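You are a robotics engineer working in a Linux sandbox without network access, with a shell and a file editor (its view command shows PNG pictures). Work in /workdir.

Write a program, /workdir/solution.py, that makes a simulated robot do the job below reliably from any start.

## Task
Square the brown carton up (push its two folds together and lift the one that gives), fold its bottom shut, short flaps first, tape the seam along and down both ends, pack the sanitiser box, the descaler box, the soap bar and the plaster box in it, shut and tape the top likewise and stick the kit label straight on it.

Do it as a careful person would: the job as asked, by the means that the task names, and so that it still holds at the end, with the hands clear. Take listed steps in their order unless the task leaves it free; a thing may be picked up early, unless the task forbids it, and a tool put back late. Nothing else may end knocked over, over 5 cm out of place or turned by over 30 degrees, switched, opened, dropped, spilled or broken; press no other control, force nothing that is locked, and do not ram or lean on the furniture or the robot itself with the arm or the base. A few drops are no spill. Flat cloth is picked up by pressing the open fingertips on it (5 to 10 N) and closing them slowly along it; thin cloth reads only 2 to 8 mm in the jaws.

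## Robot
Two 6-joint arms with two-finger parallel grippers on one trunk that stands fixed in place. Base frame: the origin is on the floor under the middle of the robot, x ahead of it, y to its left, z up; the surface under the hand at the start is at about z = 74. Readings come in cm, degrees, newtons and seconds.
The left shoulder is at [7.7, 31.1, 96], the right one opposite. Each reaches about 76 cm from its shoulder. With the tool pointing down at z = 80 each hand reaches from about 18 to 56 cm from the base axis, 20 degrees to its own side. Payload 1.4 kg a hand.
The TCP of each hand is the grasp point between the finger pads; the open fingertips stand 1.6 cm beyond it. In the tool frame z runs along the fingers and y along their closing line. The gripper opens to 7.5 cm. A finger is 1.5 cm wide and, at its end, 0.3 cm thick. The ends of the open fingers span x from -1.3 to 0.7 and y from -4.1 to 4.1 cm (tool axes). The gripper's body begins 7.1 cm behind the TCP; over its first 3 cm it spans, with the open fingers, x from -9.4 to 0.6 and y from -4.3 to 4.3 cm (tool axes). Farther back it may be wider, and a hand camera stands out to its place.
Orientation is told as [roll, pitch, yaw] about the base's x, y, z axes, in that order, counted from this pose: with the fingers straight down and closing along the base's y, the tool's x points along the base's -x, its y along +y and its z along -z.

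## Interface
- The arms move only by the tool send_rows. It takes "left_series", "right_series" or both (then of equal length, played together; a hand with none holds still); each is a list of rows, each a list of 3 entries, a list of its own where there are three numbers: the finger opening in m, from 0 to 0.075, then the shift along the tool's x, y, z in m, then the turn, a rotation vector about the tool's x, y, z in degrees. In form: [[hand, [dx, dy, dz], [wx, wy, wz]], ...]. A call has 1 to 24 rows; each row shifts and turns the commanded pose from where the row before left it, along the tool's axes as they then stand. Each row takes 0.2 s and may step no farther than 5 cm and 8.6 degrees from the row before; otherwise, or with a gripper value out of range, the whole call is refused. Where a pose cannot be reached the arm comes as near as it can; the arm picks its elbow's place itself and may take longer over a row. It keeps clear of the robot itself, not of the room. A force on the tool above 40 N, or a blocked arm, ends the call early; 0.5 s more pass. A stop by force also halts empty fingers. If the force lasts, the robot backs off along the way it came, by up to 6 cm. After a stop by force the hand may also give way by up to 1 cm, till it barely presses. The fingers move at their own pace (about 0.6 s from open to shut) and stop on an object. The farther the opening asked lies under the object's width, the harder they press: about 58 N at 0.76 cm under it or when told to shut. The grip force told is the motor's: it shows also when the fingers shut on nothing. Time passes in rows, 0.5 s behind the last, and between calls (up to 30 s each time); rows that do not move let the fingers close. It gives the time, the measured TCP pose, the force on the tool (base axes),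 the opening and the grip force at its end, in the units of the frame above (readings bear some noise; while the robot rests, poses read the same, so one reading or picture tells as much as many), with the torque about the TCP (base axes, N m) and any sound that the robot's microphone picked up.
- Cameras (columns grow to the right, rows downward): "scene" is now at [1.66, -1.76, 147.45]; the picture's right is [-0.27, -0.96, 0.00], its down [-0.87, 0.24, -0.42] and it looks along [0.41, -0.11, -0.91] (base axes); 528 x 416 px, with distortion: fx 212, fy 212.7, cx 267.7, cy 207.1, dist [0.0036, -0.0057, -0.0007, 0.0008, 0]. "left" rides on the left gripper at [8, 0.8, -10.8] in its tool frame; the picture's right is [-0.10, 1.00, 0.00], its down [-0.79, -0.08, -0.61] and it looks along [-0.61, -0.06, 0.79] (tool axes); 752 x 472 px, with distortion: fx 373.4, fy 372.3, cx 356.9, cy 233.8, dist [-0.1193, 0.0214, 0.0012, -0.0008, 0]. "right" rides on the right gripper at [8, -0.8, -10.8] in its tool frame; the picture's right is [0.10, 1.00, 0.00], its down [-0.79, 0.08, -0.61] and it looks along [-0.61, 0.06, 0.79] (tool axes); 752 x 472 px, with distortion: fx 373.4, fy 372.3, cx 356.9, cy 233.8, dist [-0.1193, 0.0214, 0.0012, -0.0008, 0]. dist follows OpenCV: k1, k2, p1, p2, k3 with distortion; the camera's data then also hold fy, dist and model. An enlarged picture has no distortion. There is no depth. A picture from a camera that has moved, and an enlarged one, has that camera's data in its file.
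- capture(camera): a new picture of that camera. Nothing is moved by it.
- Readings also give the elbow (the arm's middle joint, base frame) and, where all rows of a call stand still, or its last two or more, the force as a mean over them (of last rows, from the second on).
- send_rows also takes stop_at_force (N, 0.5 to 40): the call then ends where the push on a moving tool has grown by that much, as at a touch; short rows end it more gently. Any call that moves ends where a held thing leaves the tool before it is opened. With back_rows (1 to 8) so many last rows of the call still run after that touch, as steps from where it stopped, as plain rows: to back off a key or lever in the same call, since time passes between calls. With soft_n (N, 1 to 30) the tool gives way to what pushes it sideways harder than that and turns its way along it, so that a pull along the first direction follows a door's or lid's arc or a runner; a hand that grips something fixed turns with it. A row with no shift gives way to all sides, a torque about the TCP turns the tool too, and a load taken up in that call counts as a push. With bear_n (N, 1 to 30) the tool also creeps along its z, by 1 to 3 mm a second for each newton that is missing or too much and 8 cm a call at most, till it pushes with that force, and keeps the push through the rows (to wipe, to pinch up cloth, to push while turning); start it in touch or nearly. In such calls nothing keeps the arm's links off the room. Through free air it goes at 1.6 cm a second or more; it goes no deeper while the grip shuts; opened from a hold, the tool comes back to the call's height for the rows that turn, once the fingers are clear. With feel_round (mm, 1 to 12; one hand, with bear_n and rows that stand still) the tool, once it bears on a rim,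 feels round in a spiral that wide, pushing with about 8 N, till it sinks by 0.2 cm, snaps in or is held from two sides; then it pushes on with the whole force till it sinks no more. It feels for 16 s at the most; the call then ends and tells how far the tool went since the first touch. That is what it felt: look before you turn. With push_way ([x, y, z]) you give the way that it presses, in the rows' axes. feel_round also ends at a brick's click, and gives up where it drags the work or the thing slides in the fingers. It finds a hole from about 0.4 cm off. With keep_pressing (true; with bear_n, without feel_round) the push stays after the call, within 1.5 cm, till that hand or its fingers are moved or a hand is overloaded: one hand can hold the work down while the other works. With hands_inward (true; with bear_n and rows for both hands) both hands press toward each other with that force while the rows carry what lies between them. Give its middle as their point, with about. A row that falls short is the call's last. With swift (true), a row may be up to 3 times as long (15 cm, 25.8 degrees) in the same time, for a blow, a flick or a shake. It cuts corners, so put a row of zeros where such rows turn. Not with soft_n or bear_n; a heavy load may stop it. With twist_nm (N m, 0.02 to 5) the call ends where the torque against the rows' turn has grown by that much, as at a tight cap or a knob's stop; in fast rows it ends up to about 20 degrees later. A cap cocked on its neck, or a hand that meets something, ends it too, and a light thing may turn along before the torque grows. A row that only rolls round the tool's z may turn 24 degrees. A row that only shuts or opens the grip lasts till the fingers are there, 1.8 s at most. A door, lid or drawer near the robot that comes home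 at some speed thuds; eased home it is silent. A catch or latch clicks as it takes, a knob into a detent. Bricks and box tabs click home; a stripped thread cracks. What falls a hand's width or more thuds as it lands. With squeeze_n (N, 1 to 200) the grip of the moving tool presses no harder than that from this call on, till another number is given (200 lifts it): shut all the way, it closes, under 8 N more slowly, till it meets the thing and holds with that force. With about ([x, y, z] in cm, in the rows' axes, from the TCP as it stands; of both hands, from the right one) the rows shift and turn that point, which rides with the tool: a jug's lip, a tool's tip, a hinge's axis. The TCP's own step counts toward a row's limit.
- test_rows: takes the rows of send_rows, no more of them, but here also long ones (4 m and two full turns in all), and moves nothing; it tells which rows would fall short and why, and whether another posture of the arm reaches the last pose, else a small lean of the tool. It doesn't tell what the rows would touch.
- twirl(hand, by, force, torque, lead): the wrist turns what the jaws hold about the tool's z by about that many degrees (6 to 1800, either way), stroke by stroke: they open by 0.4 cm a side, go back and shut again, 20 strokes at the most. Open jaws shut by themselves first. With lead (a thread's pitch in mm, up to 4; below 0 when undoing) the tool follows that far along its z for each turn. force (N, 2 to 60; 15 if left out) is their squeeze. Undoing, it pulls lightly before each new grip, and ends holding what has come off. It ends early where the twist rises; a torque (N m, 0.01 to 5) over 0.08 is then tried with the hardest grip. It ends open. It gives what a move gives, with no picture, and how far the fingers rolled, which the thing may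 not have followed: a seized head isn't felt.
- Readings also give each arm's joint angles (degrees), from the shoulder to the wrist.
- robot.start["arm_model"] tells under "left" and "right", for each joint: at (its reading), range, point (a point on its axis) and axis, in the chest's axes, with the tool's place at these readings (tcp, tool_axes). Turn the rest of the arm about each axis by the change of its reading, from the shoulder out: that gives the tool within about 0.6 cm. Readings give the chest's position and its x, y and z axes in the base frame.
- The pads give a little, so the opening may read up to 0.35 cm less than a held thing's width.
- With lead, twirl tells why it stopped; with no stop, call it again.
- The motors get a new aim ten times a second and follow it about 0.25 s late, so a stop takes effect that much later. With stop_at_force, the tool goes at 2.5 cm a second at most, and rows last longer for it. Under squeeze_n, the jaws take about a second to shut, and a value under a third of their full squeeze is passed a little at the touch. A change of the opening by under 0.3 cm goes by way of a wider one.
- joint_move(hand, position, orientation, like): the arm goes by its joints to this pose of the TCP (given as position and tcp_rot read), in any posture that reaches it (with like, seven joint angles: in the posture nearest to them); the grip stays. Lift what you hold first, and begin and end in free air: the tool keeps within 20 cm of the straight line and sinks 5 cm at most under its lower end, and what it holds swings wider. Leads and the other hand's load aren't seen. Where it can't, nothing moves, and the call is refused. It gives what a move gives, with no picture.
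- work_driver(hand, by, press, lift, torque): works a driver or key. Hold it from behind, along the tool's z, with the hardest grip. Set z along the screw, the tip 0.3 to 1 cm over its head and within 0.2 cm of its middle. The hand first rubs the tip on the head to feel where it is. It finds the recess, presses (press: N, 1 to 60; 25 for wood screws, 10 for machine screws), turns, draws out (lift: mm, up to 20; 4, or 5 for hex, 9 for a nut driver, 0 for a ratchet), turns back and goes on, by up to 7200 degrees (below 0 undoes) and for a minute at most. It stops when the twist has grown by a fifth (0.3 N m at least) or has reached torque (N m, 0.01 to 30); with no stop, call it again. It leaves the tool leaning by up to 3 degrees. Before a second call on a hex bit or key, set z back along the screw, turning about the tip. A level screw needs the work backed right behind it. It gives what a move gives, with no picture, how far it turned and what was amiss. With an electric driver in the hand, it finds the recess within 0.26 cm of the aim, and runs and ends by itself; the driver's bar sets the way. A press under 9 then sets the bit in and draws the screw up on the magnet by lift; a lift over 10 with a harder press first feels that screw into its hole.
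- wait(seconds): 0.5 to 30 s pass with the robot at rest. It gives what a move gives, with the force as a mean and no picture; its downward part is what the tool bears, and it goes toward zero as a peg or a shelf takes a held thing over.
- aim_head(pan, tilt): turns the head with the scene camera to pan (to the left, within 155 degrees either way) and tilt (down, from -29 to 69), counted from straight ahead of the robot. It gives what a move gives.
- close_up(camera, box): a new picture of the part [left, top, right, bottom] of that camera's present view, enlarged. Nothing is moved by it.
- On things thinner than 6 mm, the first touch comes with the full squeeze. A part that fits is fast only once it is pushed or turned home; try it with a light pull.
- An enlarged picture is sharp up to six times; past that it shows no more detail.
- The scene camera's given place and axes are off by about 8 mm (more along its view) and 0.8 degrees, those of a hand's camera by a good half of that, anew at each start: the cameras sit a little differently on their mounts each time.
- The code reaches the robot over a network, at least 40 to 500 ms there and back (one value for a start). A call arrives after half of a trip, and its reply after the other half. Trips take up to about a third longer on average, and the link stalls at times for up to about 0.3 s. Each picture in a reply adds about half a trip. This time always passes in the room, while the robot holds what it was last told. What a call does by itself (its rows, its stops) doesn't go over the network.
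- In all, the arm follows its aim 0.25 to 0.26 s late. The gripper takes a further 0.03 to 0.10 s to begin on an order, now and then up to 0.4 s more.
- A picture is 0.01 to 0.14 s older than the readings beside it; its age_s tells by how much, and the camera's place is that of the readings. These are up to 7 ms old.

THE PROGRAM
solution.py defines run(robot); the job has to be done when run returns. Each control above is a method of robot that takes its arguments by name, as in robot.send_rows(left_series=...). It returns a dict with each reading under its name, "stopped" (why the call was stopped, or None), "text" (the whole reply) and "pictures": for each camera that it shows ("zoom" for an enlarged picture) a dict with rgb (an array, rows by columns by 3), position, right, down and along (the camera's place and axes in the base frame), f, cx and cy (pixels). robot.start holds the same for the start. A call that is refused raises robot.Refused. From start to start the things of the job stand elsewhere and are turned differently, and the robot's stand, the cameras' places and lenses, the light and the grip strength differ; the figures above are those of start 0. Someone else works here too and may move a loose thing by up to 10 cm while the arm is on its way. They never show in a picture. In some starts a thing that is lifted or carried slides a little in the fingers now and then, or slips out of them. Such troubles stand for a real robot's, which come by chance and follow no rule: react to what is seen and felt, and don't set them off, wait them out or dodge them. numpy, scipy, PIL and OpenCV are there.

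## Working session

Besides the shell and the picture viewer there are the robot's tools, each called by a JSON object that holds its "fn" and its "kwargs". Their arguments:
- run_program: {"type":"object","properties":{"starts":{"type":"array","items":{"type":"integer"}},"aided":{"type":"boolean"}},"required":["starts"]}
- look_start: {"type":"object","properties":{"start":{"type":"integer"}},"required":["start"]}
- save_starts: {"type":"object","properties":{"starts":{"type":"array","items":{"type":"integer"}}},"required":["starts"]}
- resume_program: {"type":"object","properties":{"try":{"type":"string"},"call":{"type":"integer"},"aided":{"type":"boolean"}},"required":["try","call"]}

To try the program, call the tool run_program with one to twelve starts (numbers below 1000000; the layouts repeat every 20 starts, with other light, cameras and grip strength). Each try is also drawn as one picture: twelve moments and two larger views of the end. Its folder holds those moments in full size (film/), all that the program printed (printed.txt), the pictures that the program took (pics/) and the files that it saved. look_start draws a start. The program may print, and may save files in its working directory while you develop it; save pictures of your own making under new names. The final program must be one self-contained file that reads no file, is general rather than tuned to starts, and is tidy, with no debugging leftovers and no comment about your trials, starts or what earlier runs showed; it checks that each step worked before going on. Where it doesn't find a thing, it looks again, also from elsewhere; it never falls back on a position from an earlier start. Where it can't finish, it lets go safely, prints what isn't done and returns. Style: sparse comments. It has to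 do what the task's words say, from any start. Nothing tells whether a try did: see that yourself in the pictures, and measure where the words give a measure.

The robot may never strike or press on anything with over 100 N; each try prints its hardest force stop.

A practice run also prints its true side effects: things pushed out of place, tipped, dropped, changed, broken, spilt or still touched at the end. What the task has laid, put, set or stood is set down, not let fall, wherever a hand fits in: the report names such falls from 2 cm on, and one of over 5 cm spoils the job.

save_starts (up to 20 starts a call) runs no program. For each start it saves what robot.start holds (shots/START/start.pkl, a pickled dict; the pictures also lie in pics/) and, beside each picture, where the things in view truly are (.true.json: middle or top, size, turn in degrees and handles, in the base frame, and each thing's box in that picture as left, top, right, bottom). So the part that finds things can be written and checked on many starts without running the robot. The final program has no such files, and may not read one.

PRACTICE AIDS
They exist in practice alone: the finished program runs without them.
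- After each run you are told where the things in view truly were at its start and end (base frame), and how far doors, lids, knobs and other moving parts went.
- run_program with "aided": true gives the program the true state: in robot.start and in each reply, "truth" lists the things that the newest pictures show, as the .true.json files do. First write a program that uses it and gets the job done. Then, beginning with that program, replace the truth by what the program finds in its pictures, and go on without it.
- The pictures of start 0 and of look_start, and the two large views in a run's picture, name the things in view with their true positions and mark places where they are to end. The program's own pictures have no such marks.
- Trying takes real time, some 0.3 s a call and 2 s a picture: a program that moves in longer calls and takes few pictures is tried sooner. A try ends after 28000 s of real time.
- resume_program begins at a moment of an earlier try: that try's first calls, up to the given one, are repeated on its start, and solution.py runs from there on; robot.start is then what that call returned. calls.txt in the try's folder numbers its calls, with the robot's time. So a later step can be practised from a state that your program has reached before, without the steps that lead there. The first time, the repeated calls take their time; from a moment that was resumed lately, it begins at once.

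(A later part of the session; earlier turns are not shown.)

```bash
cd /workdir; cat src/h_flaps.py
```

```text
# ---------------------------------------------------------------- flaps

class Flap:
    """A flap at the carton's upper end, about one point of its hinge."""

    def __init__(self, carton, side, shift=0.0):
        across, sign = Rz(carton.corner) @ carton.u, 1 if side in (PORT, FAR) else -1
        self.along, offset, drop = (carton.u, SHORT * across, 0) if side % 2 else (across, LONG * carton.u, 0.35)
        self.inward = sign * Rz(-90 if side % 2 else 90) @ self.along
        self.hinge = carton(0, 0, carton.rim - drop) + shift * self.along + sign * offset

    def out(self, angle):
        return self.inward * sin(angle) + Z * cos(angle)

    def normal(self, angle):
        return self.out(angle + 90)

    def point(self, angle, r, gap=0.0):
        return self.hinge + r * self.out(angle) - gap * self.normal(angle)

    def angle(self, fingertip):
        inward, up = (fingertip - self.hinge) @ self.inward, fingertip[2] - self.hinge[2]
        return np.degrees(np.arctan2(inward, up) + np.arcsin(0.5 / max(1, np.hypot(inward, up))))

    def pinch(self, slant, angle, back=0.0, force=ZERO, grip=None, facing=1):
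        R = frame(self.along * sin(slant) - self.out(angle) * cos(slant), -facing * self.along)
        p = self.point(angle, 4.6 + back / 3) - back * R[:, 2]
        return Way(p, R, force, np.cross(self.hinge - p, force), grip)

    def approach(self, axes, angle):
        return [tip(self.point(angle, r, 3), axes(angle), grip=0) for r in (9, 5.3)]

    def stroke(self, axes, start, end):
        return self.approach(axes, start) + [tip(self.point(a, 5.3), axes(a)) for a in np.linspace(start, end, 5)]

    def retreat(self, axes, angle):
        path = ((90, 5.3, 0.5), (75, 5.3, 1.5), (45, 5.3, 3.5), (20, 8, 3)) if angle >= 90 else ((0, 5.3, 2), (-10, 8, 3))
        return [tip(self.point(*at), axes(at[0])) for at in path]


def leaning(along, azimuth, first, last=None):
    """Tool axes for each angle of a flap, with the lean going from a first to a last one."""
    return lambda angle: lean(Rz(azimuth) @ along, np.interp(angle, (10, 70), (first, last or first)), -along)


def steady(R):
    return lambda angle: R


class Folder(Squarer):
    """Folds the flaps of the standing carton, and moves it or turns it over."""

    SHUT = 77
    SLANTS = (0, 0.55), (0.25, 0.5), (0.4, 0.4), (0.2, 0.7), (0.45, 0.6), (0.6, 0.45), (0.8, 0.6), (0.6, 0.9), (0.8, 1.2)

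    def true_up(self):
        """Takes both long flaps and pushes the two folds together, far past square: the walls spring back."""
        self.park()
        seeing = {'flaps': {PORT: (-60, 0), STARBOARD: (-20, 10)}, 'corners': (40, 55, 70, 85, 100)}
        carton = self.see_carton(**seeing)
        if carton.corner > 85:
            return
        sides, bends, end = {LEFT: PORT, RIGHT: STARBOARD}, {LEFT: -22, RIGHT: -10}, 137

        def way(name, slant, place, corner, effort=0.0, back=0.0, grip=None):
            push = -self.hands[name].arm.side * effort * Rz(corner) @ place.v
            angle = carton.flaps[sides[name]] if place is carton else bends[name]
            pinch = Flap(carton.changed(place, corner), sides[name], 0.5).pinch(slant, angle, back, push, grip)
            return pinch._replace(torque=pinch.torque - SHORT * effort * Z)
        first, last = (carton, carton.corner), (self.spot, 90)
        stations = [(carton.toward(self.spot, t), carton.corner + t * (end - carton.corner), 1.5 + 3.5 * t)
                    for t in np.linspace(0.2, 1, 5)]
        slants = {name: self.choose(name, options, lambda slant: [
            way(name, slant, *station) for station in ((*first, 0, 7), first, *stations[::2], (*last, 0, 7))],
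            ('carton', 'arm')) for name, options in ((LEFT, (50, 60, 40)), (RIGHT, (0, 15, -15, 30)))}

        def both(*stations, **options):
            self.move(**{name: [way(name, slants[name], *station) for station in stations] for name in HANDS}, **options)
        for name in HANDS:
            self.travel(name, way(name, slants[name], *first, 0, 7, 4.5))
        self.confirm_carton()
        both((*first, 0, 3.5), step=2)
        self.settle(*HANDS)
        both(first, step=1.5)
        self.settle(*HANDS)
        self.grip_card(*HANDS)
        both(*stations, step=1, hold=1)
        for effort in 6.5, 8, 9.5:
            lags = [hand.goal.p - hand.p for hand in (self.left, self.right)]
            if (lags[0] - lags[1]) @ Rz(end) @ self.spot.v < 1.2:
                break
            both((self.spot, end, effort), step=1, hold=1)
        self.call('wait', seconds=5)
        both((self.spot, (end + 90) / 2, 1), last, step=1, hold=1)
        both((*last, 0, 0, 5), hold=3)
        both((*last, 0, 7), step=2)
        self.keep(carton.changed(self.spot, 90))
        self.park()
        if self.see_carton(**seeing).corner < 83:
            raise Trouble('the carton has not come square')

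    def see_standing(self, **options):
        """Sees the carton, and first brings it back if it has left its spot."""
        self.park()
        for _ in range(3):
            carton = self.see_carton(**options)
            if norm(carton.o - self.spot.o) < 3.5 and abs(wrap(carton.yaw - self.spot.yaw)) < 9:
                return carton
            upright = [side for side in (PORT, FAR, STARBOARD) if abs(carton.flaps[side]) < 35]
            if upright:
                self.drag(upright)
            else:
                self.carry()
        raise Trouble('the carton does not stay on its spot')

    def drag(self, sides):
        """Slides the carton onto its spot by one of these flaps."""
        carton = self.carton

        def ways(side, slant, facing):
            flaps = [Flap(carton.changed(carton.toward(self.spot, t)), side) for t in (0, 0, 0.25, 0.5, 0.75, 1, 1)]
            return [flap.pinch(slant, carton.flaps[side], back, grip=grip, facing=facing)
                    for flap, back, grip in zip(flaps, (7, 0, 0, 0, 0, 0, 7), (4, 4, 0, 0, 0, 0, 4))]
        name, *grasp = max(itertools.product(HANDS, sides, (0, 20, -20, 40, -40, 55), (1, -1)),
                           key=lambda option: self.ease(option[0], ways(*option[1:]), ('carton', 'arm')))
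        before, first, *carried, after = ways(*grasp)
        self.travel(name, before)
        self.confirm_carton()
        self.go(name, first, step=2)
        self.settle(name)
        self.grip_card(name)
        self.go(name, [raised(way, 0.4) for way in carried], step=1.2, hold=2)
        self.set_grip(name, 4)
        self.go(name, after, step=2)
        self.keep(carton.changed(self.spot))
        self.park(name)

    def carry(self, turn=0):
        """Takes the carton between two fingertips, near its top end, and sets it on its spot. Lifted, it turns
        upright with their spin and by its own weight."""
        carton, spot = self.carton, self.spot
        centre = carton.middle + 3.1 * carton.axes[:, 2] * (-1 if carton.stance == INVERTED else 1)
        start, height = Place(centre, carton.yaw), centre[2] - TABLE
        high, low = (17, 8) if turn else (height + 0.4, height)
        path = [(start, high, t) for t in np.linspace(0, 1, 1 + abs(turn) // 45)]
        path += [(start.toward(spot, t), high, 1) for t in (0.5, 1)]
        first, last = (start, height, 0), (spot, low, 1)
        steer = {name: ZERO for name in HANDS}

        def way(name, posture, place, z, t, force=5.0, gap=0.0):
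            (ahead, down), middle, share = posture
            arm, roll = self.hands[name].arm, middle + 1.09 * share * turn * (t - 0.5)
            point, inward = place(0, -arm.side * (7.35 + gap), z), arm.side * place.v
            R = frame(inward + ahead * place.u - down * Z, -X)
            for _ in range(4):
                R = R @ Rz(arm.side * (roll - arm.solve(point - 1.4 * R[:, 2], R)[0][5]))
            return tip(point, R, force * inward + (force > 0) * steer[name], 0)

        def cost(posture):
            return 12 * max(0.1 * norm(posture[0]), norm(posture[0]) - 0.68) + 10 * (1 - posture[2])
        options = [(slant, middle, share) for slant in self.SLANTS for middle in (0, -18, -30, 45, -90, 90)
                   for share in (1, 0.9, 0.8) if abs(middle) + 0.545 * share * abs(turn) < 112]
        postures = {name: prefer(options, cost, lambda posture: self.ease(name, [
            way(name, posture, *station, 0, gap) for station in (first, *path, last)
            for gap in (0, 3)[:1 + (station in (first, last))]], ('carton', 'arm'))) for name in HANDS}

        def both(*stations, **options):
            self.move(**{name: [way(name, postures[name], *station) for station in stations] for name in HANDS}, **options)

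        def level():
            """Two soft arms that press on each other slide apart unless each is pushed back in line."""
            for name, hand in self.hands.items():
                lag = hand.goal.p - hand.p
                steer[name] = np.clip(0.7 * steer[name] + 0.9 * (lag - (lag @ carton.v) * carton.v), -3.5, 3.5)
        for name in HANDS:
            self.travel(name, way(name, postures[name], start, height + 4, 0, 0, 5))
        self.confirm_carton()
        both((*first, 0, 2.5), step=2)
        self.settle(*HANDS)
        both((*first, 0), step=1)
        both(first, step=0.7, hold=2)
        self.rescue = lambda: self.move(step=1, **{
            name: Way(vec(*hand.p[:2], min(hand.p[2], TABLE + 10.5)), force=hand.goal.force)
            for name, hand in self.hands.items()})
        for station in ((start, (height + high) / 2, 0), path[0], *path, (spot, (high + low) / 2, 1), last):
            both(station, step=2 if turn and station[1] == high else 1)
            level()
        self.rescue = None
        both((*last, 0), step=1)
        both((*last, 0, 2.5), (spot, low + 5, 1, 0, 5.5), step=1.5)
        self.keep(Carton(UPRIGHT, (*spot.o[:2], spot.yaw, 90, 0, 0, 0, 0)) if turn else carton.changed(spot))
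        self.park()

    def turn_over(self):
        turns = {INVERTED: 180, FACING: 90, AVERTED: -90, UPRIGHT: 0}
        self.park()
        for _ in range(3):
            guesses = [Carton(stance, (*self.carton.values[:3], 90, *[90 * (stance == INVERTED)] * 4)) for stance in turns]
            stance = self.see_carton(*guesses, by_tape=True).stance
            if stance == UPRIGHT:
                return
            self.carry(turns[stance])
        raise Trouble('the carton has not turned over')

    @contextlib.contextmanager
    def holding(self, name, side, bent):
        """Holds the carton by one flap, and gives the way that does so against a force."""
        flap, angle = Flap(self.carton, side, 2 if side == PORT else -1), self.carton.flaps[side]
        pinch, slants = flap.pinch, (40, 50, 60) if side == PORT else (20, 30, 40, 50)
        slant = self.choose(name, slants, lambda slant: [pinch(slant, angle, 7), pinch(slant, bent)], ('carton', 'arm'))
        self.travel(name, pinch(slant, angle, 7, grip=4))
        self.confirm_carton()
        self.go(name, pinch(slant, angle), step=2)
        self.settle(name)
        self.grip_card(name)
        self.go(name, pinch(slant, bent, force=-5 * Z), step=1)
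        self.refit(self.carton.changed(flaps={side: bent}))
        yield lambda force: pinch(slant, bent, force=force - 5 * Z)
        self.park(OTHER[name])
        self.go(name, pinch(slant, bent))
        self.set_grip(name, 4)
        self.go(name, pinch(slant, bent, 7), step=2)
        self.park(name)

    def press(self, name, flap, axes, angle, end, force, brace, r=5.3):
        """Bends a flap stage by stage, harder where it lags, while the other hand takes up the push."""
        steer = 0.0
        for _ in range(12):
            goal, way = min(angle + 24, end), min(90, angle + 14)
            point = flap.point(goal, np.interp(goal, (90, 130), (r, r - 1)), 0.5) + steer * flap.along
            self.move(step=0.6, **{name: tip(point, axes(goal), force * flap.normal(way)),
                                   OTHER[name]: brace(force * cos(way))})
            now = flap.angle(self.hands[name].fingertip)
            if now > end - 5 or 136 < now < angle + 1:
                return
            steer = np.clip(0.7 * steer - 0.6 * (self.hands[name].fingertip - flap.hinge) @ flap.along, -2, 2)
            if now < min(angle + 10, end):
                force += 1.2
            angle = max(now, angle)
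        if angle < end - 20:
            raise Trouble('a flap does not give')

    def fold(self, name, flap, options, start, end, hold, force=4.5, seconds=5):
        axes = self.choose(name, options, lambda axes: flap.stroke(axes, start, end), ('carton', 'arm'))
        above, behind = flap.approach(axes, start)
        self.travel(name, above)
        self.go(name, behind, step=2)
        self.settle(name)
        self.go(name, tip(flap.point(start, 5.3, 0.5), axes(start)), step=1)
        self.press(name, flap, axes, start if start < -25 else max(0, start), end, force,
                   lambda push: hold(-push * flap.inward))
        self.call('wait', seconds=seconds)
        self.go(name, flap.retreat(axes, end), step=1.5)

    def splay(self):
        """Bends the near flap outward, to make room for the hand in the carton."""
        ranges = {NEAR: (-100, 100), FAR: (-15, 15)}
        carton = self.see_standing(flaps=ranges)
        if carton.flaps[NEAR] < -55:
            return
        with self.holding(RIGHT, FAR, 0) as hold:
            flap = Flap(self.carton, NEAR, 1)
            flap.inward = -flap.inward
            options = [leaning(-carton.v, azimuth, first, last) for last in (20, 28, 35)
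                       for azimuth, first in ((10, 30), (20, 38), (30, 45))]
            self.fold(LEFT, flap, options, -carton.flaps[NEAR], 110,
                      lambda force: hold(force / 2 - 4 * Z))
            self.keep(self.carton.changed(flaps={NEAR: -72}))
        if self.see_carton(flaps=ranges).flaps[NEAR] > -55:
            raise Trouble('the near flap has not bent outward')

    def raise_flap(self, flap, start, hold):
        """Brings a splayed flap back up, with the side of the fingers against its edge."""
        def edge(R, angle, gap=0.5, force=0.0, depth=2.2):
            ahead = R[:, 1] * np.sign(R[:, 1] @ flap.inward)
            return tip(flap.point(angle, FLAP) + depth * R[:, 2] - gap * ahead, R, force * ahead, 0)

        def ways(R):
            return [edge(R, start, 3, 0, -3), edge(R, start, 2.5)] + [edge(R, angle, 0.5, 4.5)
                                                                     for angle in np.linspace(start, -15, 5)]
        R = self.choose(LEFT, [thin(Rz(azimuth) @ flap.inward, slant) for azimuth in (-12, -25) for slant in (32, 25, 40)],
                        ways, ('carton', 'arm'))
        above, behind, *rising = ways(R)
        self.travel(LEFT, above)
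        self.move(left=behind, step=2)
        self.settle(LEFT)
        self.move(left=rising, right=hold(-3 * flap.inward), step=0.7, hold=1)
        self.press(LEFT, flap, steady(R), -15, 30, 4.5, lambda push: hold(-push * flap.inward))
        self.move(left=flap.retreat(steady(R), 30), step=1.5)
        self.keep(self.carton.changed(flaps={NEAR: 0}))

    def start_near_flap(self):
        """Bends the near flap halfway in; from then on it keeps the walls square."""
        ranges = {NEAR: (-100, 100), PORT: (-50, 10), FAR: (-15, 15)}
        carton = self.see_standing(flaps=ranges)
        angle, u = carton.flaps[NEAR], carton.u
        if angle > 30:
            return
        with self.holding(RIGHT, FAR, 0) as hold:
            if angle < -25:
                self.raise_flap(Flap(self.carton, NEAR, 1), angle, hold)
            self.fold(LEFT, Flap(self.carton, NEAR), [leaning(u, -15, 52, 40), leaning(u, -25, 55, 45)], -5, 125, hold)
            self.keep(self.carton.changed(flaps={NEAR: 70}))
        if self.see_carton(flaps=ranges).flaps[NEAR] < 30:
            raise Trouble('the near flap has not bent inward')

    def shut_short_flaps(self):
        """Bends both short flaps far down into the carton, so that they spring back no more than level."""
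        ranges = {NEAR: (-100, 100), PORT: (-50, 10), FAR: (-15, 100)}
        carton = self.see_standing(flaps=ranges)
        far, u = carton.flaps[FAR], carton.u
        with self.holding(LEFT, PORT, -30 if carton.stance == INVERTED else -15) as hold:
            self.fold(RIGHT, Flap(self.carton, NEAR), [leaning(u, 15, 15)], 60, 150, hold, seconds=12)
            self.keep(self.carton.changed(flaps={NEAR: 88}))
            if far < self.SHUT:
                options = [leaning(u, azimuth, slant, 24) for slant, azimuth in ((30, 0), (38, 8), (45, 12), (52, 15))]
                self.fold(RIGHT, Flap(self.carton, FAR), options, far - 10, 150, hold, seconds=12)
                self.keep(self.carton.changed(flaps={FAR: 88}))
        if min(self.see_carton(flaps=ranges).flaps[[NEAR, FAR]]) < self.SHUT:
            raise Trouble('a short flap stands too high')

    def bend_long_flap(self, name):
        """Bends the long flap on this hand's side down, with the other hand against the opposite wall."""
        other, ranges = OTHER[name], {PORT: (-50, 80), STARBOARD: (-20, 80)}
        carton = self.see_standing(flaps=ranges)
        u, v, sides = carton.u, carton.v, {LEFT: PORT, RIGHT: STARBOARD}
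        flap, opposite = Flap(carton, sides[name], -2), Flap(carton, sides[other], -2)
        start = carton.flaps[sides[name]] - 10
        if start > 28:
            return
        options = {LEFT: [frame(-k * v + j * u - Z, -u) for k, j in ((0.6, 0.7), (0.7, 1), (0.9, 1.3))],
                   RIGHT: [frame(0.6 * v + 0.25 * u - Z, -X)]}

        def wall(R, force=0.0, gap=0.6, z=-1.2):
            return tip(opposite.point(0, z, gap), R, force * opposite.inward, 0)
        axes = self.choose(name, map(steady, options[name]), lambda axes: flap.stroke(axes, start, 90), ('carton', 'arm'))
        R = self.choose(other, options[other], lambda R: [wall(R, 0, 5, 7), wall(R)], ('carton', 'arm'))
        above, behind = flap.approach(axes, start)
        self.travel(name, above)
        self.travel(other, wall(R, 0, 6, 8))
        self.confirm_carton()
        self.move(step=2, **{name: behind, other: wall(R, 0, 4)})
        self.settle(*HANDS)
        self.move(step=1, **{name: tip(flap.point(start, 5.3, 0.5), axes(0)), other: wall(R)})
        self.press(name, flap, axes, start + 15, 90, 6.5, lambda push: wall(R, push), r=5.8)
        self.call('wait', seconds=3)
        self.move(step=1.5, **{name: flap.retreat(axes, 90), other: [wall(R, 0, 4)] * 3 + [wall(R, 0, 6, 7)]})
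        self.keep(carton.changed(flaps={sides[name]: 52}))
        self.park()
        if self.see_carton(flaps=ranges).flaps[sides[name]] < 38:
            raise Trouble('a long flap has not bent down')
```

```bash
cd /workdir; cat src/i_tape.py src/j_pack.py
```

```text
# ---------------------------------------------------------------- taping

class Grasp(namedtuple('Grasp', 'p R')):
    """The tool's pose in the axes of the gun that it holds."""

    WEIGHT = 4.5 * Z

    def lying(self, place, z=0.0, load=0, grip=None):
        return Way(place(0, 0, GUN_HEIGHT + z) + place.R @ self.p, place.R @ self.R, load * self.WEIGHT,
                   load * np.cross(7 * place.u, self.WEIGHT), grip)

    def rolling(self, roller, along, pitch, force=ZERO):
        """The way that has the roller at a point, with the gun pitched down ahead by this angle."""
        axes = frame(np.cross(along, Z), along * cos(pitch) - Z * sin(pitch))
        arm = axes @ (GUN_ROLLER - self.p)
        return Way(roller - arm, axes @ self.R, force + self.WEIGHT,
                   np.cross(arm, force) + np.cross(6 * axes[:, 0], self.WEIGHT))

    def points(self, hand, points):
        """Where points of the gun are, by the hand's readings."""
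        return hand.p + (points - self.p) @ self.R @ hand.R.T

    def balls(self):
        balls = np.array([(-3.5, 0, 0, 2), (1, 0, 0, 2), (12.7, 2.6, 0, 5.6), (19, -0.5, 0, 3), (23, -2.5, 0, 2.6)])
        return np.c_[(balls[:, :3] - self.p) @ self.R, balls[:, 3]]


SHIFTING = Grasp(vec(2, 0, -0.7), lean(X, 10, -X))
TAPING = Grasp(vec(4, 0, -0.7), lean(X, 25, X))


class Taper(Folder):
    """Tapes the seam with the gun in the right hand, while the left one holds the long flaps down."""

    STEEP, SHALLOW, PUSH = 70, 44, 7.5

    def __init__(self, robot):
        super().__init__(robot)
        self.home = None

    def gun_ease(self, place, grasp):
        ways = [grasp.lying(place, z, grip=5) for z in (0, 10 if grasp is TAPING else 6)]
        return self.ease(RIGHT, ways, ('table', 'gun', 'arm'))

    def choose_rest(self):
        """A place for the gun from which it can be taken the right way round for taping."""
        zone = [self.spot.block((-14, 17), (-13, 10), (0, 9))]

        def free(place):
            outline = np.vstack([place.outline((-6.2, 7), (-1.5, 1.5), 3), place.outline((7, 24.6), (-4.6, 8), 3)])
            return min(gaps(np.c_[outline, np.zeros(len(outline))], zone).min(), self.gap(outline, ('gun', 'stand')) - 2,
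                       self.inside(place(2, 0)) - 3, 3) - 0.1 * norm(place.o - self.gun.o) - 0.02 * place.yaw
        places = [Place((x, y), yaw) for x in range(26, 51, 3) for y in range(-72, -41, 3) for yaw in range(20, 101, 10)]
        return max(sorted(places, key=free)[-250:], key=lambda place: 3 * free(place) + min(
            10, self.gun_ease(place, SHIFTING), self.gun_ease(place, TAPING)))

    def take_gun(self, grasp, height):
        gun = self.gun
        self.travel(RIGHT, grasp.lying(gun, 8, grip=5))
        self.confirm('tape gun', find_gun, gun, vec(20, 20, 0))
        self.move(right=grasp.lying(gun, 5))
        self.settle(RIGHT)
        self.move(right=grasp.lying(gun), step=1.5)
        self.settle(RIGHT)
        self.set_grip(RIGHT, 0, squeeze_n=200)
        if not 1.7 < self.right.opening < 2.8:
            raise Trouble("the gun's handle is not in the jaws")
        del self.things['gun']
        self.loads[RIGHT] = grasp.balls()
        self.rescue = lambda: self.put_gun(grasp, gun)
        self.move(right=grasp.lying(gun, height, 1), step=1.5, hold=1)

    def put_gun(self, grasp, place):
        if self.right.opening > 1.2:
            height = np.clip(self.right.goal.p[2] - grasp.lying(place).p[2], 3, 12)
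            self.travel(RIGHT, grasp.lying(place, height, 1), ('table',) * int(height < 5), step=2)
            self.move(right=grasp.lying(place, 2, 1), step=1.5)
            self.settle(RIGHT)
            self.move(right=[grasp.lying(place, 0, 1), grasp.lying(place)], step=0.7, hold=1)
            self.set_grip(RIGHT, 5)
            self.move(right=grasp.lying(place, 8))
        self.rescue, self.loads[RIGHT] = None, self.loads[RIGHT][:0]
        self.keep_gun(place)
        self.park(RIGHT)

    def shift_gun(self, place):
        self.take_gun(SHIFTING, 3)
        self.put_gun(SHIFTING, place)
        if norm(self.see_gun().o - place.o) > 2.5 or abs(wrap(self.gun.yaw - place.yaw)) > 12:
            raise Trouble('the gun does not lie where it should')

    def ready_gun(self):
        self.park()
        if self.gun_ease(self.see_gun(), TAPING) < 4:
            self.home = self.home or self.gun
            self.shift_gun(self.choose_rest())

    def return_gun(self):
        if self.home:
            self.park()
            self.see_gun()
            if norm(self.gun.o - self.home.o) > 2.5 or abs(wrap(self.gun.yaw - self.home.yaw)) > 12:
                self.shift_gun(self.home)

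    def hold_flaps(self):
        """Presses both long flaps shut, one finger on each."""
        carton = self.carton

        def fingers(posture, z, force=0.0):
            a, slant = posture
            way = Rz(2 * a - 11) @ carton.u
            return tip(carton(a, 0.4, carton.top + 0.3 + z), lean(way, slant + 1.7 * z, -way), -force * Z, 6)
        # The fingertips' pads grip the card only while the fingers lean less than about 40 degrees.
        posture = max(itertools.product((-7, -6, -7.8, -5), (33, 35, 37, 39)), key=lambda posture: min(
            5, self.ease(LEFT, [fingers(posture, z) for z in (0, 3, 8)], ('carton', 'arm'))))
        self.travel(LEFT, fingers(posture, 8))
        self.confirm_carton()
        self.move(left=fingers(posture, 6))
        self.settle(LEFT)
        self.move(left=[fingers(posture, 3, 3), fingers(posture, 0, 13)], step=1, hold=2)
        self.keep(carton.changed(flaps=enumerate([90] * 4)))

    def change_hold(self):
        """Takes the left hand out of the gun's way, to the edge of its own flap."""
        carton = self.carton

        def finger(posture, z, force=0.0):
            a, ahead, across = posture
            R = frame(ahead * carton.u - (across + 0.03 * z) * carton.v - Z, -carton.u)
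            return tip(carton(a, 5, carton.top + z), R, -force * Z, 0)
        posture = max([(a, *slant) for slant in ((0.45, 0.62), (0.55, 0.62), (0.6, 0.75), (0.8, 1)) for a in (-2, -4, -6)],
                      key=lambda posture: min(5, self.ease(LEFT, [finger(posture, z) for z in (0, 3)], ('carton', 'arm'))))
        p, leaning_more = self.left.goal.p, rot(-8 * unit(np.cross(Z, self.left.goal.R[:, 2]))) @ self.left.goal.R
        self.move(left=[Way(p), Way(p + 2 * Z - carton.u, leaning_more), Way(p + 3 * Z + 6 * carton.v)], step=1.5)
        self.left.most_lead = Hand.MOST_LEAD
        self.move(left=[finger(posture, 3), finger(posture, 0), finger(posture, 0, 12.5)], step=1.5, hold=1)

    def sight_gun(self):
        """The grasp as it shows: the gun droops in the jaws, which takes its roller to one side."""
        view = self.look(TAPING.points(self.right, GUN_WEB[0]), vec(10, 10, 6))
        tape = view.tint((*TAPE[:2], 0.1, 2, 9)) * np.minimum(view.saturation, 0.7)

        def contrast(grasp):
            return np.mean([sign * view.sample(tape, grasp.points(self.right, GUN_WEB + side * (2.4 - sign * by) * Z))
                            for side in (-1, 1) for sign in (-1, 1) for by in (0.15, 0.4, 0.7)])
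        grasp = max((TAPING._replace(R=Ry(droop) @ TAPING.R) for droop in np.arange(-6, 16, 0.25)), key=contrast)
        if contrast(grasp) < 0.06:
            raise Trouble("the gun's tape does not show where it should")
        return grasp

    def run_tape(self):
        """Rolls a strip up the far wall, along the seam and down the near wall; tells if it sounded unbroken."""
        carton, steep, shallow, push = self.carton, self.STEEP, self.SHALLOW, self.PUSH
        u = carton.u
        self.travel(RIGHT, TAPING.rolling(carton(15.5, 0, carton.top + 2), u, steep), step=2, hold=2)
        grasp = self.sight_gun()
        self.hold_flaps()

        def roll(*stations, step=0.6, hold=0):
            self.move(right=[grasp.rolling(carton(a, 0, carton.top + z), u, pitch, along * u + up * Z)
                             for a, z, pitch, along, up in stations], step=step, hold=hold)
            a, _, z = carton.local(grasp.points(self.right, GUN_ROLLER))
            return a, z - carton.top
        roll((14.5, -3, steep, 0, 0), (13, -4.2, steep, 0, 0), step=1.5, hold=2)
        self.settle(RIGHT)
        self.sounds = ''
        far = np.clip(roll((11.4, -4.2, steep, 0, 0), (11.4, -4.2, steep, -push, 0), step=0.5, hold=3)[0], 9, 13.5)
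        far = min(far, roll((far, -1, steep, -push, 1.2), step=0.4)[0])
        for z in np.arange(-0.4, 4, 0.6):
            a, level = roll((far, z, steep, -2.5, 1), hold=1)
            if a < far - 0.8:
                break
        started = 'rip' in self.sounds
        a, level = roll((min(a, far - 2.2), level, steep, 0, -push), hold=1)
        level = np.clip(roll((min(a - 0.5, far - 5), level, steep, 0, -push), hold=1)[1], -1, 3.5)
        self.change_hold()
        level = np.clip(roll((far - 13, level, 55, 0, -push), (far - 20, level, shallow, 0, -push))[1], -1, 3.5)
        for a in far - np.arange(20.7, 27, 0.6):
            z = roll((a, level, shallow, 0, -3.5), hold=1)[1]
            if z < level - 0.7:
                break
        else:
            raise Trouble('the roller has not come to the near edge')
        near, z = a - 1.2, min(z, level - 1.8)
        near = roll((near, z, shallow, 2, -1), (near, z, shallow, push, 0), hold=2)[0]
        roll((near, level - 6, shallow, push, -1.2), step=0.4, hold=2)
        unbroken = started and 'snap' not in self.sounds
        roll((near, level - 6, shallow + 10, push, -1.2), hold=1)
        roll((near - 2, level - 5, shallow + 6, 0, 0), (near - 3, 5, 60, 0, 0), step=1)
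        return unbroken

    def seam_taped(self):
        """Whether the strip shows on both flaps all along the seam, and on the near wall."""
        fit = CartonFit(self.look(self.carton.middle, vec(13, 13, 8)))
        tail, length, _ = (fit.taped(self.carton, points) for points, _ in self.carton.seam(1))
        return tail[:3].all() and length.sum() >= len(length) - 1

    def tape(self):
        self.ready_gun()
        ranges = {PORT: (30, 90), STARBOARD: (30, 90)}
        self.see_standing(flaps=ranges)
        gun = self.gun
        self.take_gun(TAPING, 12)
        unbroken = self.run_tape()
        self.move(left=[Way(self.left.goal.p), Way(self.left.goal.p + 4 * Z + 7 * self.carton.v)], step=1.5)
        self.park(LEFT)
        self.put_gun(TAPING, gun)
        if min(self.see_carton(flaps=ranges).flaps[[PORT, STARBOARD]]) < 75 or not self.seam_taped():
            raise Trouble('the strip has a gap')
        if not unbroken and self.attempt < 3:
            raise Trouble('the strip may not have stuck to the far wall')


# ---------------------------------------------------------------- packing

def on_good(good, shift, slant, up=0.0, grip=None):
    return Way(good(shift, 0, good.floor + good.size[2] - 0.2 + up), lean(good.u, slant, -good.u), grip=grip)


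class Packer(Taper):
    """Packs the goods two by two."""

    SLOTS = {'sanitiser box': (2.2, 1), 'descaler box': (2.6, -1), 'soap bar': (-5.9, -1), 'plaster box': (-6.1, 1)}

    def packing_grasp(self, good):
        """Each box is held at the end that will be nearer to the carton's middle."""
        return (1.5 - good.size[0] / 2, 10) if self.SLOTS[good.name][0] > 0 else (good.size[0] / 2 - 1.7, 6)

    def good_ease(self, name, good, *grasp):
        return self.ease(name, [on_good(good, *grasp, up, 7) for up in (0, 7)], ('table', 'arm', good.name))

    def ends(self, good):
        return [Good(good.name, good.o, good.yaw + turn, good.floor) for turn in (0, 180)]

    def take_good(self, name, good, *grasp):
        hand = self.hands[name]
        self.travel(name, on_good(good, *grasp, 7, 7))
        self.confirm(good.name, lambda view: find_good(view, good.name, good.floor), good, vec(9, 9, 0))
        self.go(name, on_good(good, *grasp, 3), step=2)
        self.settle(name)
        self.go(name, on_good(good, *grasp), step=1)
        self.settle(name)
        self.set_grip(name, 0, squeeze_n=20)
        self.go(name, on_good(good, *grasp), hold=2)
        if abs(hand.opening - good.size[1] + 0.1) > 0.5:
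            raise Trouble(f'the {good.name} is not in the jaws')
        way = on_good(good, *grasp)
        self.loads[name] = np.array([np.r_[(good.middle + a * good.u - way.p) @ way.R, 2.6] for a in (-2, 2)])
        del self.things[good.name]
        self.rescue = lambda: self.put_good(name, good, *grasp)
        self.go(name, on_good(good, *grasp, 7), step=2)

    def put_good(self, name, good, *grasp):
        if self.hands[name].opening > 3:
            self.travel(name, on_good(good, *grasp, 7))
            self.go(name, on_good(good, *grasp, 2), step=2)
            self.settle(name)
            self.go(name, on_good(good, *grasp, -0.2), step=1, hold=1)
            self.set_grip(name, 7)
            self.go(name, on_good(good, *grasp, 7))
        self.rescue, self.loads[name] = None, self.loads[name][:0]
        self.keep_good(good)
        self.park(name)

    def packable(self, good):
        return max(self.good_ease(RIGHT, end, *self.packing_grasp(end)) for end in self.ends(good))

    def plan_relay(self, good):
        """How a hand best sets a box down nearer to where the right one can take it for packing."""
        def free(place):
            outline = place.outline((-4.5, 4.5), (-4.2, 4.2), 0.5)
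            return min(self.room(outline, (good.name,)), self.inside(outline), 3)
        table = [Good(good.name, (x, y), yaw, 0) for x in range(22, 48, 3) for y in range(-46, 12, 3)
                 for yaw in range(-60, 91, 30)]
        places = [(min(4 * gap, self.packable(place)), place) for place in table for gap in [free(place)] if gap > 0.5]
        places += [(self.packable(place), place) for old in self.board if self.gap(old.middle) > 4
                   for place in [Good(good.name, old.o, old.yaw, BOARD)]]
        # A place from which a second move is needed is worth little, and the more the nearer it is to the right hand.
        places = sorted(((min(worth, 9) - 0.04 * norm(place.o - good.o) if worth > 2 else
                          2 - 0.1 * norm(place.o - self.right.arm.base), place) for worth, place in places),
                        key=lambda pair: -pair[0])
        best = (-np.inf, None)
        for name in HANDS:
            grasps = [(min(9, self.good_ease(name, end, 0, slant)) - 0.04 * abs(slant), end, slant)
                      for slant in range(-40, 41, 10) for end in self.ends(good)]
            for taking, end, slant in sorted(grasps, key=lambda grasp: -grasp[0])[:3]:
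                for worth, place in places:
                    if taking < 0 or min(taking, worth) <= best[0]:
                        break
                    for turned in self.ends(place):
                        putting = self.good_ease(name, turned, 0, slant)
                        if putting > 1 and min(taking, worth, putting) > best[0]:
                            best = (min(taking, worth, putting), (name, end, turned, slant))
        return best

    def bring_near(self, name):
        """Moves a box, and first another one that is in its way, until the right hand can pack it."""
        def distance_of(good):
            return norm(good.o - self.right.arm.base)
        for _ in range(5):
            good = self.see_good(name, self.goods[name].floor)
            ease = self.packable(good)
            worth, relay = self.plan_relay(good) if ease < 4 else (ease, None)
            if ease > 1 and worth < ease + 2:
                return good
            if not relay or worth < 0 and distance_of(relay[2]) > distance_of(good) - 3:
                others = [other for other in self.goods.values() if other.name in self.things and other.floor]
                nearest = min(others, key=distance_of, default=good)
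                relay = self.plan_relay(self.see_good(nearest.name, nearest.floor))[1]
            if not relay:
                break
            hand, end, place, slant = relay
            self.take_good(hand, end, 0, slant)
            self.put_good(hand, place, 0, slant)
        raise Trouble(f'the {name} cannot be brought in reach')

    def packed(self, name):
        """Whether a box shows in the carton."""
        carton = self.carton
        view = self.look(carton.middle, vec(13, 13, 5))
        mouth = view.cover([cuboid(carton(0, 0, carton.rim), carton.R, vec(9.7, 6.7, 0))])
        return any(area > 6 for area, _ in view.blobs(view.tint(GOODS[name][0]) * mouth, TABLE + 3, 2.6))

    def pack(self, name):
        carton = self.see_standing()
        if name not in self.things and self.packed(name):
            return
        good = self.bring_near(name)
        shift, slant = self.packing_grasp(good)
        good = max(self.ends(good), key=lambda end: self.good_ease(RIGHT, end, shift, slant))
        a, row = self.SLOTS[name]
        entry = min(a, -2.5 - shift)

        def inside(a, aside, up):
            box = Good(name, carton(a, 3.1 * row * aside), carton.yaw, 0.8 + 0.4 * aside + up)
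            way, tilt = on_good(box, shift, slant), rot((13 if a > 0 else 12) * row * aside * carton.u)
            return Way(box.middle + tilt @ (way.p - box.middle), tilt @ way.R)
        self.take_good(RIGHT, good, shift, slant)
        self.travel(RIGHT, inside(entry, 0, 20))
        self.confirm_carton()
        self.move(right=inside(entry, 0, 17), step=2)
        self.settle(RIGHT)
        self.move(right=[inside(entry, 0, 7), inside(entry, 1, 4.3)], step=1)
        self.settle(RIGHT)
        self.move(right=[inside(entry, 1, 1), inside(a, 1, 1)], step=1, hold=1)
        self.move(right=inside(a, 1, -0.3), step=0.7, hold=1)
        self.rescue, self.loads[RIGHT] = None, self.loads[RIGHT][:0]
        self.set_grip(RIGHT, good.size[1] + 1.2)
        self.move(right=[inside(a, 1, 4.3), inside(entry, 0, 7)], step=1)
        self.move(right=inside(entry, 0, 19), step=2)
        self.park()
        self.see_carton()
        if not self.packed(name):
            raise Trouble(f'the {name} does not show in the carton')
```

```bash
cd /workdir; cat src/k_label.py src/l_job.py; cat dev/dbg.py dev/hook.py
```

```text
# ---------------------------------------------------------------- the label

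class Pinch(namedtuple('Pinch', 'row pitch side skew')):
    """How the label is held by its free end, and how far beside the seam it is to lie."""

    def way(self, place, a, z, steeper=0.0, grip=None):
        along, pitch = Rz(self.skew) @ place.u, self.pitch + steeper
        return tip(place(a, 0, z), frame(along * cos(pitch) - Z * sin(pitch), self.side * Rz(90) @ along), grip=grip)

    def peeling(self, feeder):
        return [self.way(feeder, a, LABEL_HEIGHT + z) for a, z in ((-3.4, 1), (-4, 2.5), (-5, 4.5), (-7, 7.5))]

    def laying(self, target, top, angle):
        """The way that has the label's far end on the carton, and the label at this angle to it."""
        return self.way(target, 4.5 - 7.7 * cos(angle), top + 7.7 * sin(angle), 8)

    def target(self, carton):
        return Place(carton(0, self.row), carton.yaw)


class Labeller(Packer):
    """The left hand lays the label beside the seam, and the right one presses it on."""

    def __init__(self, robot):
        super().__init__(robot)
        self.pinch = None

    def take_label(self):
        carton = self.see_standing()
        feeder = self.see_label()

        def ease(pinch):
            target = pinch.target(carton)
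            taking = [pinch.way(feeder, -9, LABEL_HEIGHT, grip=3), pinch.way(feeder, -3.2, LABEL_HEIGHT),
                      pinch.peeling(feeder)[-1]]
            laying = [pinch.laying(target, carton.top, angle) for angle in (40, 7)] + [pinch.way(target, -9, carton.top + 3, 8)]
            return min(self.ease(LEFT, taking, ('feeder', 'arm')), self.ease(LEFT, laying, ('carton', 'arm')))
        options = itertools.product((-3.6, 3.6), (20, 26, 32, 40), (1, -1), (0, -15, 15, -30, 30))
        pinch = prefer(itertools.starmap(Pinch, options),
                       lambda pinch: 0.1 * (pinch.pitch + pinch.row) + 0.2 * abs(pinch.skew), ease)
        self.travel(LEFT, pinch.way(feeder, -9, LABEL_HEIGHT, grip=3), hold=1)
        self.confirm('label', find_label, feeder, vec(12, 12, 5))
        self.settle(LEFT)
        self.move(left=pinch.way(feeder, -3.2, LABEL_HEIGHT), step=1)
        self.settle(LEFT)
        self.set_grip(LEFT, 0, squeeze_n=200)
        self.move(left=pinch.peeling(feeder), step=0.7)
        self.travel(LEFT, raised(pinch.laying(pinch.target(carton), carton.top, 35), 4))
        if find_label(self.look(feeder.o + 3 * Z, vec(12, 12, 5))):
            raise Trouble('the label has not come off its feeder')
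        self.pinch = pinch

    def pressing_axes(self, label, spots, beside=None):
        u, v, top = label.u, label.v, self.carton.top
        options = [frame(k * v + j * u - Z, x) for k in (0.3, 0.6, 1) for j in (0, -0.3, 0.3, 0.6) for x in (-u, u, -v)]
        return prefer(options, lambda R: 3 * R[2, 2], lambda R: self.ease(
            RIGHT, [tip(label(*spot, top + z), R, grip=0) for spot in spots for z in (0, 4)], ('carton',), beside))

    def dab(self, label, spots, R):
        """Presses on these spots of the label in turn, and stays on the last."""
        def finger(spot, z, force=0.0):
            return tip(label(*spot, self.carton.top + z), R, -force * Z, 0)
        self.travel(RIGHT, finger(spots[0], 4))
        self.settle(RIGHT)
        for before, spot in zip(spots[:1] + spots, spots):
            self.move(right=[finger(before, 0), finger(before, 1.5)] * (spot != before)
                      + [finger(spot, 1.5), finger(spot, 0), finger(spot, 0, 5.5)], step=1, hold=2)

    def lift_finger(self):
        self.move(right=[Way(self.right.goal.p), Way(self.right.goal.p + 5 * Z)], step=1.5)
        self.park(RIGHT)

    def lay_label(self):
        if self.left.opening > 0.3:
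            return
        carton, pinch = self.see_carton() if self.attempt > 1 else self.carton, self.pinch
        target, top = pinch.target(carton), carton.top
        self.rescue = lambda: self.move(left=Way(self.left.p + 7 * Z))
        self.travel(LEFT, raised(pinch.laying(target, top, 35), 4))
        self.confirm_carton()
        self.move(left=raised(pinch.laying(target, top, 35), 1.5), step=1.5)
        self.settle(LEFT)
        self.look(target(0, 0, top), vec(9, 9, 4))
        self.move(left=[pinch.laying(target, top, angle) for angle in (35, 25, 15, 7)], step=0.5, hold=1)
        self.look(target(0, 0, top), vec(9, 9, 4))
        self.rescue, spots = None, [(2.5, 0), (0, 0)]
        self.dab(target, spots, self.pressing_axes(target, spots))
        self.set_grip(LEFT, 0.8)
        self.move(left=pinch.way(target, -6, top + 1.2, 8), step=0.5, hold=1)
        self.move(left=pinch.way(target, -9, top + 3, 8), step=1)
        self.park(LEFT)
        self.lift_finger()

    def see_stuck_label(self):
        self.park()
        carton = self.see_carton()
        target = self.pinch.target(carton)
        label = find_paper(self.look(target(0, 0, carton.top), vec(10, 10, 2)), target, TABLE + carton.top)
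        if not label:
            raise Trouble('the label does not show on the carton')
        return label

    def rub_label(self):
        label, spots = self.see_stuck_label(), [(-1.8, 0), (-3.6, 1.9), (-3.6, -1.9), (0, -1.9), (3.6, -1.9), (3.6, 1.9), (0, 1.9)]
        self.dab(label, spots, self.pressing_axes(label, spots))
        self.lift_finger()
        askew = abs(wrap(self.see_stuck_label().yaw - self.carton.yaw))
        if askew > 6:
            print(f'The label is not straight: it lies {askew:.0f} degrees off the seam.')


# ---------------------------------------------------------------- the job

def plan(job):
    """The parts of the job in their order, each with its steps."""
    shut = [(job.start_near_flap,), (job.shut_short_flaps,), (job.bend_long_flap, LEFT), (job.bend_long_flap, RIGHT)]
    return ([('find the things', [(job.survey,), (job.choose_spot,)]),
             ('square the carton up', [(job.crack,), (job.open_up,), (job.stand,), (job.true_up,)]),
             ('fold the bottom shut', shut), ('tape the bottom', [(job.tape,)]),
             ('turn the carton over', [(job.turn_over,), (job.splay,)])]
            + [(f'pack the {name}', [(job.pack, name)]) for name in GOODS]
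            + [('fold the top shut', shut), ('tape the top', [(job.tape,)]),
               ('stick the label on', [(job.take_label,), (job.lay_label,), (job.rub_label,)]),
               ('put the tape gun back', [(job.return_gun,)])])


def run(robot):
    job = Labeller(robot)
    parts = plan(job)
    try:
        while parts:
            for step in parts[0][1]:
                job.insist(*step)
            del parts[0]
        print('The carton is packed, taped and labelled.')
    except Trouble as trouble:
        with contextlib.suppress(Trouble):
            job.insist(job.return_gun, tries=1)
            del parts[-1]
        print(f"Stopped: {trouble}. Not done: {', '.join(words for words, _ in parts)}.")
# development only: runs src/*.py with logging, step marks and resume
import json, glob, pickle, os, sys, types, copy, time, traceback, numpy as np, cv2
import warnings; warnings.simplefilter("ignore",UserWarning)
np.set_printoptions(precision=1,suppress=True,linewidth=220)
def load(src='/workdir/src'):
    S=types.ModuleType('sol'); sys.modules['sol']=S
    for f in sorted(glob.glob(src+'/*.py')): exec(compile(open(f).read(),f,'exec'),S.__dict__)
    return S
def names(truth): return {t['name'].replace('brown carton','').strip() or 'C':t for t in truth or []}
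def carton_error(S,c,T):
    "mean offset of the true hinges in the carton's place, yaw error, true corner, true flaps by side"
    pan=c.panels(); n=len(pan)//4; H=[pan[n*k+1][0]+pan[n*k+1][1]/2 for k in range(4)]; d=[]; F=[None]*4; dy=[]
    for k,t in T.items():
        if 'flap' not in k: continue
        p=np.array(t['pivot'])
        if (p-c.middle)@c.axes[:,2]<0: continue
        long='front' in k or 'back' in k
        s=min((1,3) if long else (0,2),key=lambda s:S.norm(p-H[s])); d.append(c.R.T@(p-H[s])); F[s]=round(t['now'])
        if long: dy.append(S.wrap(S.bearing(t['axis'])-c.yaw,180))
    lw=T.get('left wall',{}).get('now'); bw=T.get('back wall',{}).get('now'); lw=lw if lw is not None else None if bw is None else 180-bw
    return (np.mean(d,0) if d else np.full(3,np.nan)),(np.mean(dy) if dy else np.nan),lw,F
def true_pose(S,T):
    import dbg_old
    try: c,R=dbg_old.pose(T); return f'C{c} {S.wrap(S.bearing(R[:,0]),180):.0f} up{R[:,1].round(1)}'
    except Exception: return ''
def run(robot,last=99,verbose=(),hook=None):
    S=load(); log=open('log.txt','w'); looks=open('looks.pkl','wb'); G=types.SimpleNamespace(n=0,step='',T={},clock=0,k=0,i=0,settled=[])
    def P(*a): print(*a,file=log,flush=True)
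    S.print=lambda *a:(P('!!',*a),print(*a)); S.P=P; S.G=G
    def wrap(cls,name):
        def deco(f):
            old=getattr(cls,name); new=lambda s,*a,**k:f(old,s,*a,**k); new.__name__=name; setattr(cls,name,new)
        return deco
    @wrap(S.Body,'call')
    def _(old,s,c,**k):
        r=old(s,c,**k); G.n+=1; G.clock=r.get('clock',G.clock)
        if r.get('truth') is not None: G.T=names(r['truth'])
        for l in r.get('text','').split('\n'):
            if l.startswith('heard') or 'short' in l: P('   ',G.n,l[:260].replace('hand out of reach, approached as far as the arm can','SHORT'))
        return r
    @wrap(S.Body,'play')
    def _(old,s,plans,**o):
        try: return old(s,plans,**o)
        finally:
            if s.reply.get('stopped') and 'stop_at_force' not in o: P('   STOP',G.n,s.reply['stopped'][:90])
            if G.step in verbose or 'all' in verbose or s.reply.get('stopped') and 'stop_at_force' not in o:
                for n,pl in plans.items():
                    h=s.hands[n]; w=pl[-1][0]; c=s.carton.local if s.carton and s.carton.stance!='lying' else (lambda p:p)
                    P('  ',G.n,n[0].upper(),c(w.p),'err',c(h.p)-c(w.p),S.rotvec(h.R@w.R.T).round(),'F',h.force.round(),'o',h.opening,'ld',round(S.norm(h.command[0]-h.told[0]),1),
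                      *([' '.join(''.join(w[0] for w in k.split())+'=%.0f'%t['now'] for k,t in G.T.items() if 'now' in t and abs(t['now'])>4),true_pose(S,G.T)] if n==list(plans)[0] and s.carton else []))
    @wrap(S.Body,'settle')
    def _(old,s,*n,**k):
        e=lambda:[round(10*S.norm(s.hands[m].p-s.hands[m].goal.p)) for m in n]; a=e(); old(s,*n,**k); G.settled+=[f'{m[0]}{x}>{y}' for m,x,y in zip(n,a,e())]
    @wrap(S.Watcher,'look')
    def _(old,s,c,h):
        v=old(s,c,h); p=dict(v.picture); p['rgb']=cv2.imencode('.png',p['rgb'])[1]; G.k+=1
        pickle.dump(dict(k=G.k,n=G.n,i=G.i,step=G.step,by=sys._getframe(4).f_code.co_name,pic=p,mount=s.mount,white=s.white,clear=np.packbits(v.clear>0),T=G.T,carton=s.carton,
                         hands={n:(h.p,h.R,h.opening) for n,h in s.hands.items()}),looks); looks.flush()
        return v
    def tell(s,c,tag):
        d,dy,lw,F=carton_error(S,c,G.T)
        P(f'   {tag}#{G.k} {c.stance[:3]}',c.values.round().astype(int),f'm={s.match:.2f}',*(['err',d,round(dy,1) if dy==dy else '',lw,F] if G.T else []))
    for name,tag in ('see_flat','flat'),('see_carton','see'),('refit','refit'):
        @wrap(S.Watcher,name)
        def _(old,s,*a,tag=tag,**k):
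            c=old(s,*a,**k); tell(s,c,tag); return c
    @wrap(S.Watcher,'seek')
    def _(old,s,what,*a,**k):
        f=old(s,what,*a,**k); key={'tape gun':'red tape gun','label':'kit label'}.get(what,what); t=G.T.get(key)
        if what!='flat carton': P(f'   {what}#{G.k}',f.o[:2],round(f.yaw),*(['err',(np.array(t.get('handles',[t['centre']])[0])-f.o)[:2],round(S.wrap(t['yaw']+90*(what=='label')-f.yaw,180))] if t else []))
        return f
    @wrap(S.Watcher,'calibrate')
    def _(old,s):
        try: old(s)
        finally: P('   cal',s.mount,s.left.arm.offsets,s.right.arm.offsets)
    @wrap(S.Folder,'press')
    def _(old,s,name,flap,*a,**k):
        try: return old(s,name,flap,*a,**k)
        finally: h=s.hands[name]; P('   press',name[0],round(flap.angle(h.fingertip)),'r',round(S.norm(np.cross(h.fingertip-flap.hinge,flap.along)),1),'side',round((h.fingertip-flap.hinge)@flap.along,1),'lean',round(np.degrees(np.arccos(-h.R[2,2]))),'f',round(S.norm(h.goal.force),1),*carton_error(S,s.carton,G.T))
    if hook: hook(S,G,P,wrap)
    job=S.Labeller(robot); first=0; r=robot.start; states={}
    if r['clock']>0:
        found=[(f,st) for f in sorted(glob.glob('/workdir/runs/*/states.pkl'),reverse=True)[:40] for key,st in pickle.load(open(f,'rb')).items()
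               if abs(key[0]-r['clock'])<20 and (np.allclose(key[1],r['left_position']+r['right_position'],atol=4) if 'left_position' in r else True)]
        f,(first,G.n,d)=min(found,key=lambda x:abs(x[1][2]['clock']-r['clock'])+3*sum(S.norm(h.told[0]-r[n+'_position']) for n,h in x[1][2]['hands'].items())); job.__dict__.update(d); P('resumed',f,first)
        for h in job.hands.values(): h.adrift=True
    if callable(last): last=last(first)
    G.first=first
    steps=[s for _,part in S.plan(job) for s in part]
    for G.i,step in list(enumerate(steps))[first:last+1]:
        G.step=step[0].__name__; P('==',G.i,G.step,*step[1:],'call',G.n,'t',round(G.clock)); t0=time.time()
        try: job.insist(*step)
        except S.Trouble as t:
            P('GAVE UP',t)
            if G.step not in('tape','pack','splay','rub_label','true_up'): break
        except Exception: P(traceback.format_exc()); return
        if G.settled: P('   settle',*G.settled); G.settled=[]
        job.call('wait',seconds=.5)
        d={k:v for k,v in job.__dict__.items() if k not in('robot','reply','rescue')}; d['clock']=G.clock
        w=d['whole']=copy.copy(d['whole']); w.__dict__={k:v for k,v in w.__dict__.items() if k in('size','f','centre','eye','R')}
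        states[(G.clock,tuple(job.left.p)+tuple(job.right.p))]=pickle.loads(pickle.dumps((G.i+1,G.n,d))); pickle.dump(states,open('states.pkl','wb'))
    P('== end call',G.n,'t',round(G.clock))
    if hasattr(G,'after'): G.after(job)
def read_looks(S,run):
    f=open(glob.glob(f'/workdir/runs/{run}'+('' if run.endswith('/') else '*/')+'looks.pkl')[0],'rb'); out=[]
    while True:
        try: L=pickle.load(f)
        except EOFError: return out
        out.append(L)
def view_of(S,L):
    p=dict(L['pic']); p['rgb']=cv2.imdecode(p['rgb'],1); v=S.View(p,L['mount'],L['white'])
    v.clear=np.unpackbits(L['clear'])[:v.light.size].reshape(v.light.shape).astype(np.float32); return v
import numpy as np
def hook(S,G,P,wrap):
    def gun(s,grasp,tag):
        t=G.T.get('red tape gun')
        if not t: return P('   gun',tag,'unseen')
        est=grasp.points(s.right,np.array([[0,0,0],[9.4,1.7,0]])); c=s.carton
        d=[c.R.T@(np.array(p)-e) for p,e in zip((t['handles'][0],t['centre']),est)]
        P('   gun',tag,'err handle',d[0],'centre',d[1],'roller b',round(d[0][1]+(d[1][1]-d[0][1])*23.3/9.4,1),t['yaw'],t['tilt'])
    @wrap(S.Taper,'sight_gun')
    def _(old,s):
        g=G.grasp=old(s); gun(s,g,f'#{G.k} droop {S.rotvec(g.R@S.TAPING.R.T)[1]:.1f}'); return g
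    @wrap(S.Taper,'seam_taped')
    def _(old,s):
        r=old(s); P(f'   taped#{G.k}',r); return r
    @wrap(S.Body,'move')
    def _(old,s,*a,**k):
        import sys
        old(s,*a,**k)
        if sys._getframe(2).f_code.co_name=='roll' and getattr(S,'ROLL',1):
            import dbg
            c=s.carton; h=s.right; g=G.grasp; goal=h.goal.p+(S.GUN_ROLLER-g.p)@g.R@h.goal.R.T; t=G.T.get('red tape gun'); tb=''
            if t: a0,a1=c.local(t['handles'][0]),c.local(t['centre']); tb=round(a0[1]+(a1[1]-a0[1])*23.3/9.4,1)
            P('    roll',c.local(goal)[::2]-(0,c.top),'is',c.local(g.points(h,S.GUN_ROLLER))-(0,0,c.top),'b',tb,'F',(h.force@c.R)[::2].round(),'C',dbg.carton_error(S,c,G.T)[0][:2],'L',c.local(s.left.fingertip)[:2],(s.left.force@c.R)[::2].round())
    def where(s,names):
        c=s.carton
        return [f"{n.split()[0]}{c.local(t['centre'])} {S.wrap(t['yaw']+90*(n=='kit label')-c.yaw,180):.0f} t{t['tilt']}" for n in names for t in [G.T.get(n)] if t]
    @wrap(S.Packer,'packed')
    def _(old,s,n):
        r=old(s,n); P(f'   packed#{G.k}',r,*where(s,[m for m in S.GOODS if m not in s.things])); return r
    @wrap(S.Packer,'put_good')
    def _(old,s,name,good,*g):
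        P('   relay',name[0],good.o[:2],round(good.yaw),good.floor,g); return old(s,name,good,*g)
    @wrap(S.Folder,'carry')
    def _(old,s,turn=0):
        P('   carry',turn); return old(s,turn)
    @wrap(S.Watcher,'look')
    def _(old,s,*a):
        v=old(s,*a)
        if 'label' in G.step: P(f'   lab#{G.k}',*where(s,['kit label']),s.pinch and tuple(s.pinch))
        return v
    fp=S.find_paper
    def find_paper(*a):
        r=fp(*a); P('   paper',r and (a[1].local(r.o)[:2],round(r.yaw-a[1].yaw,1))); return r
    S.find_paper=find_paper
```

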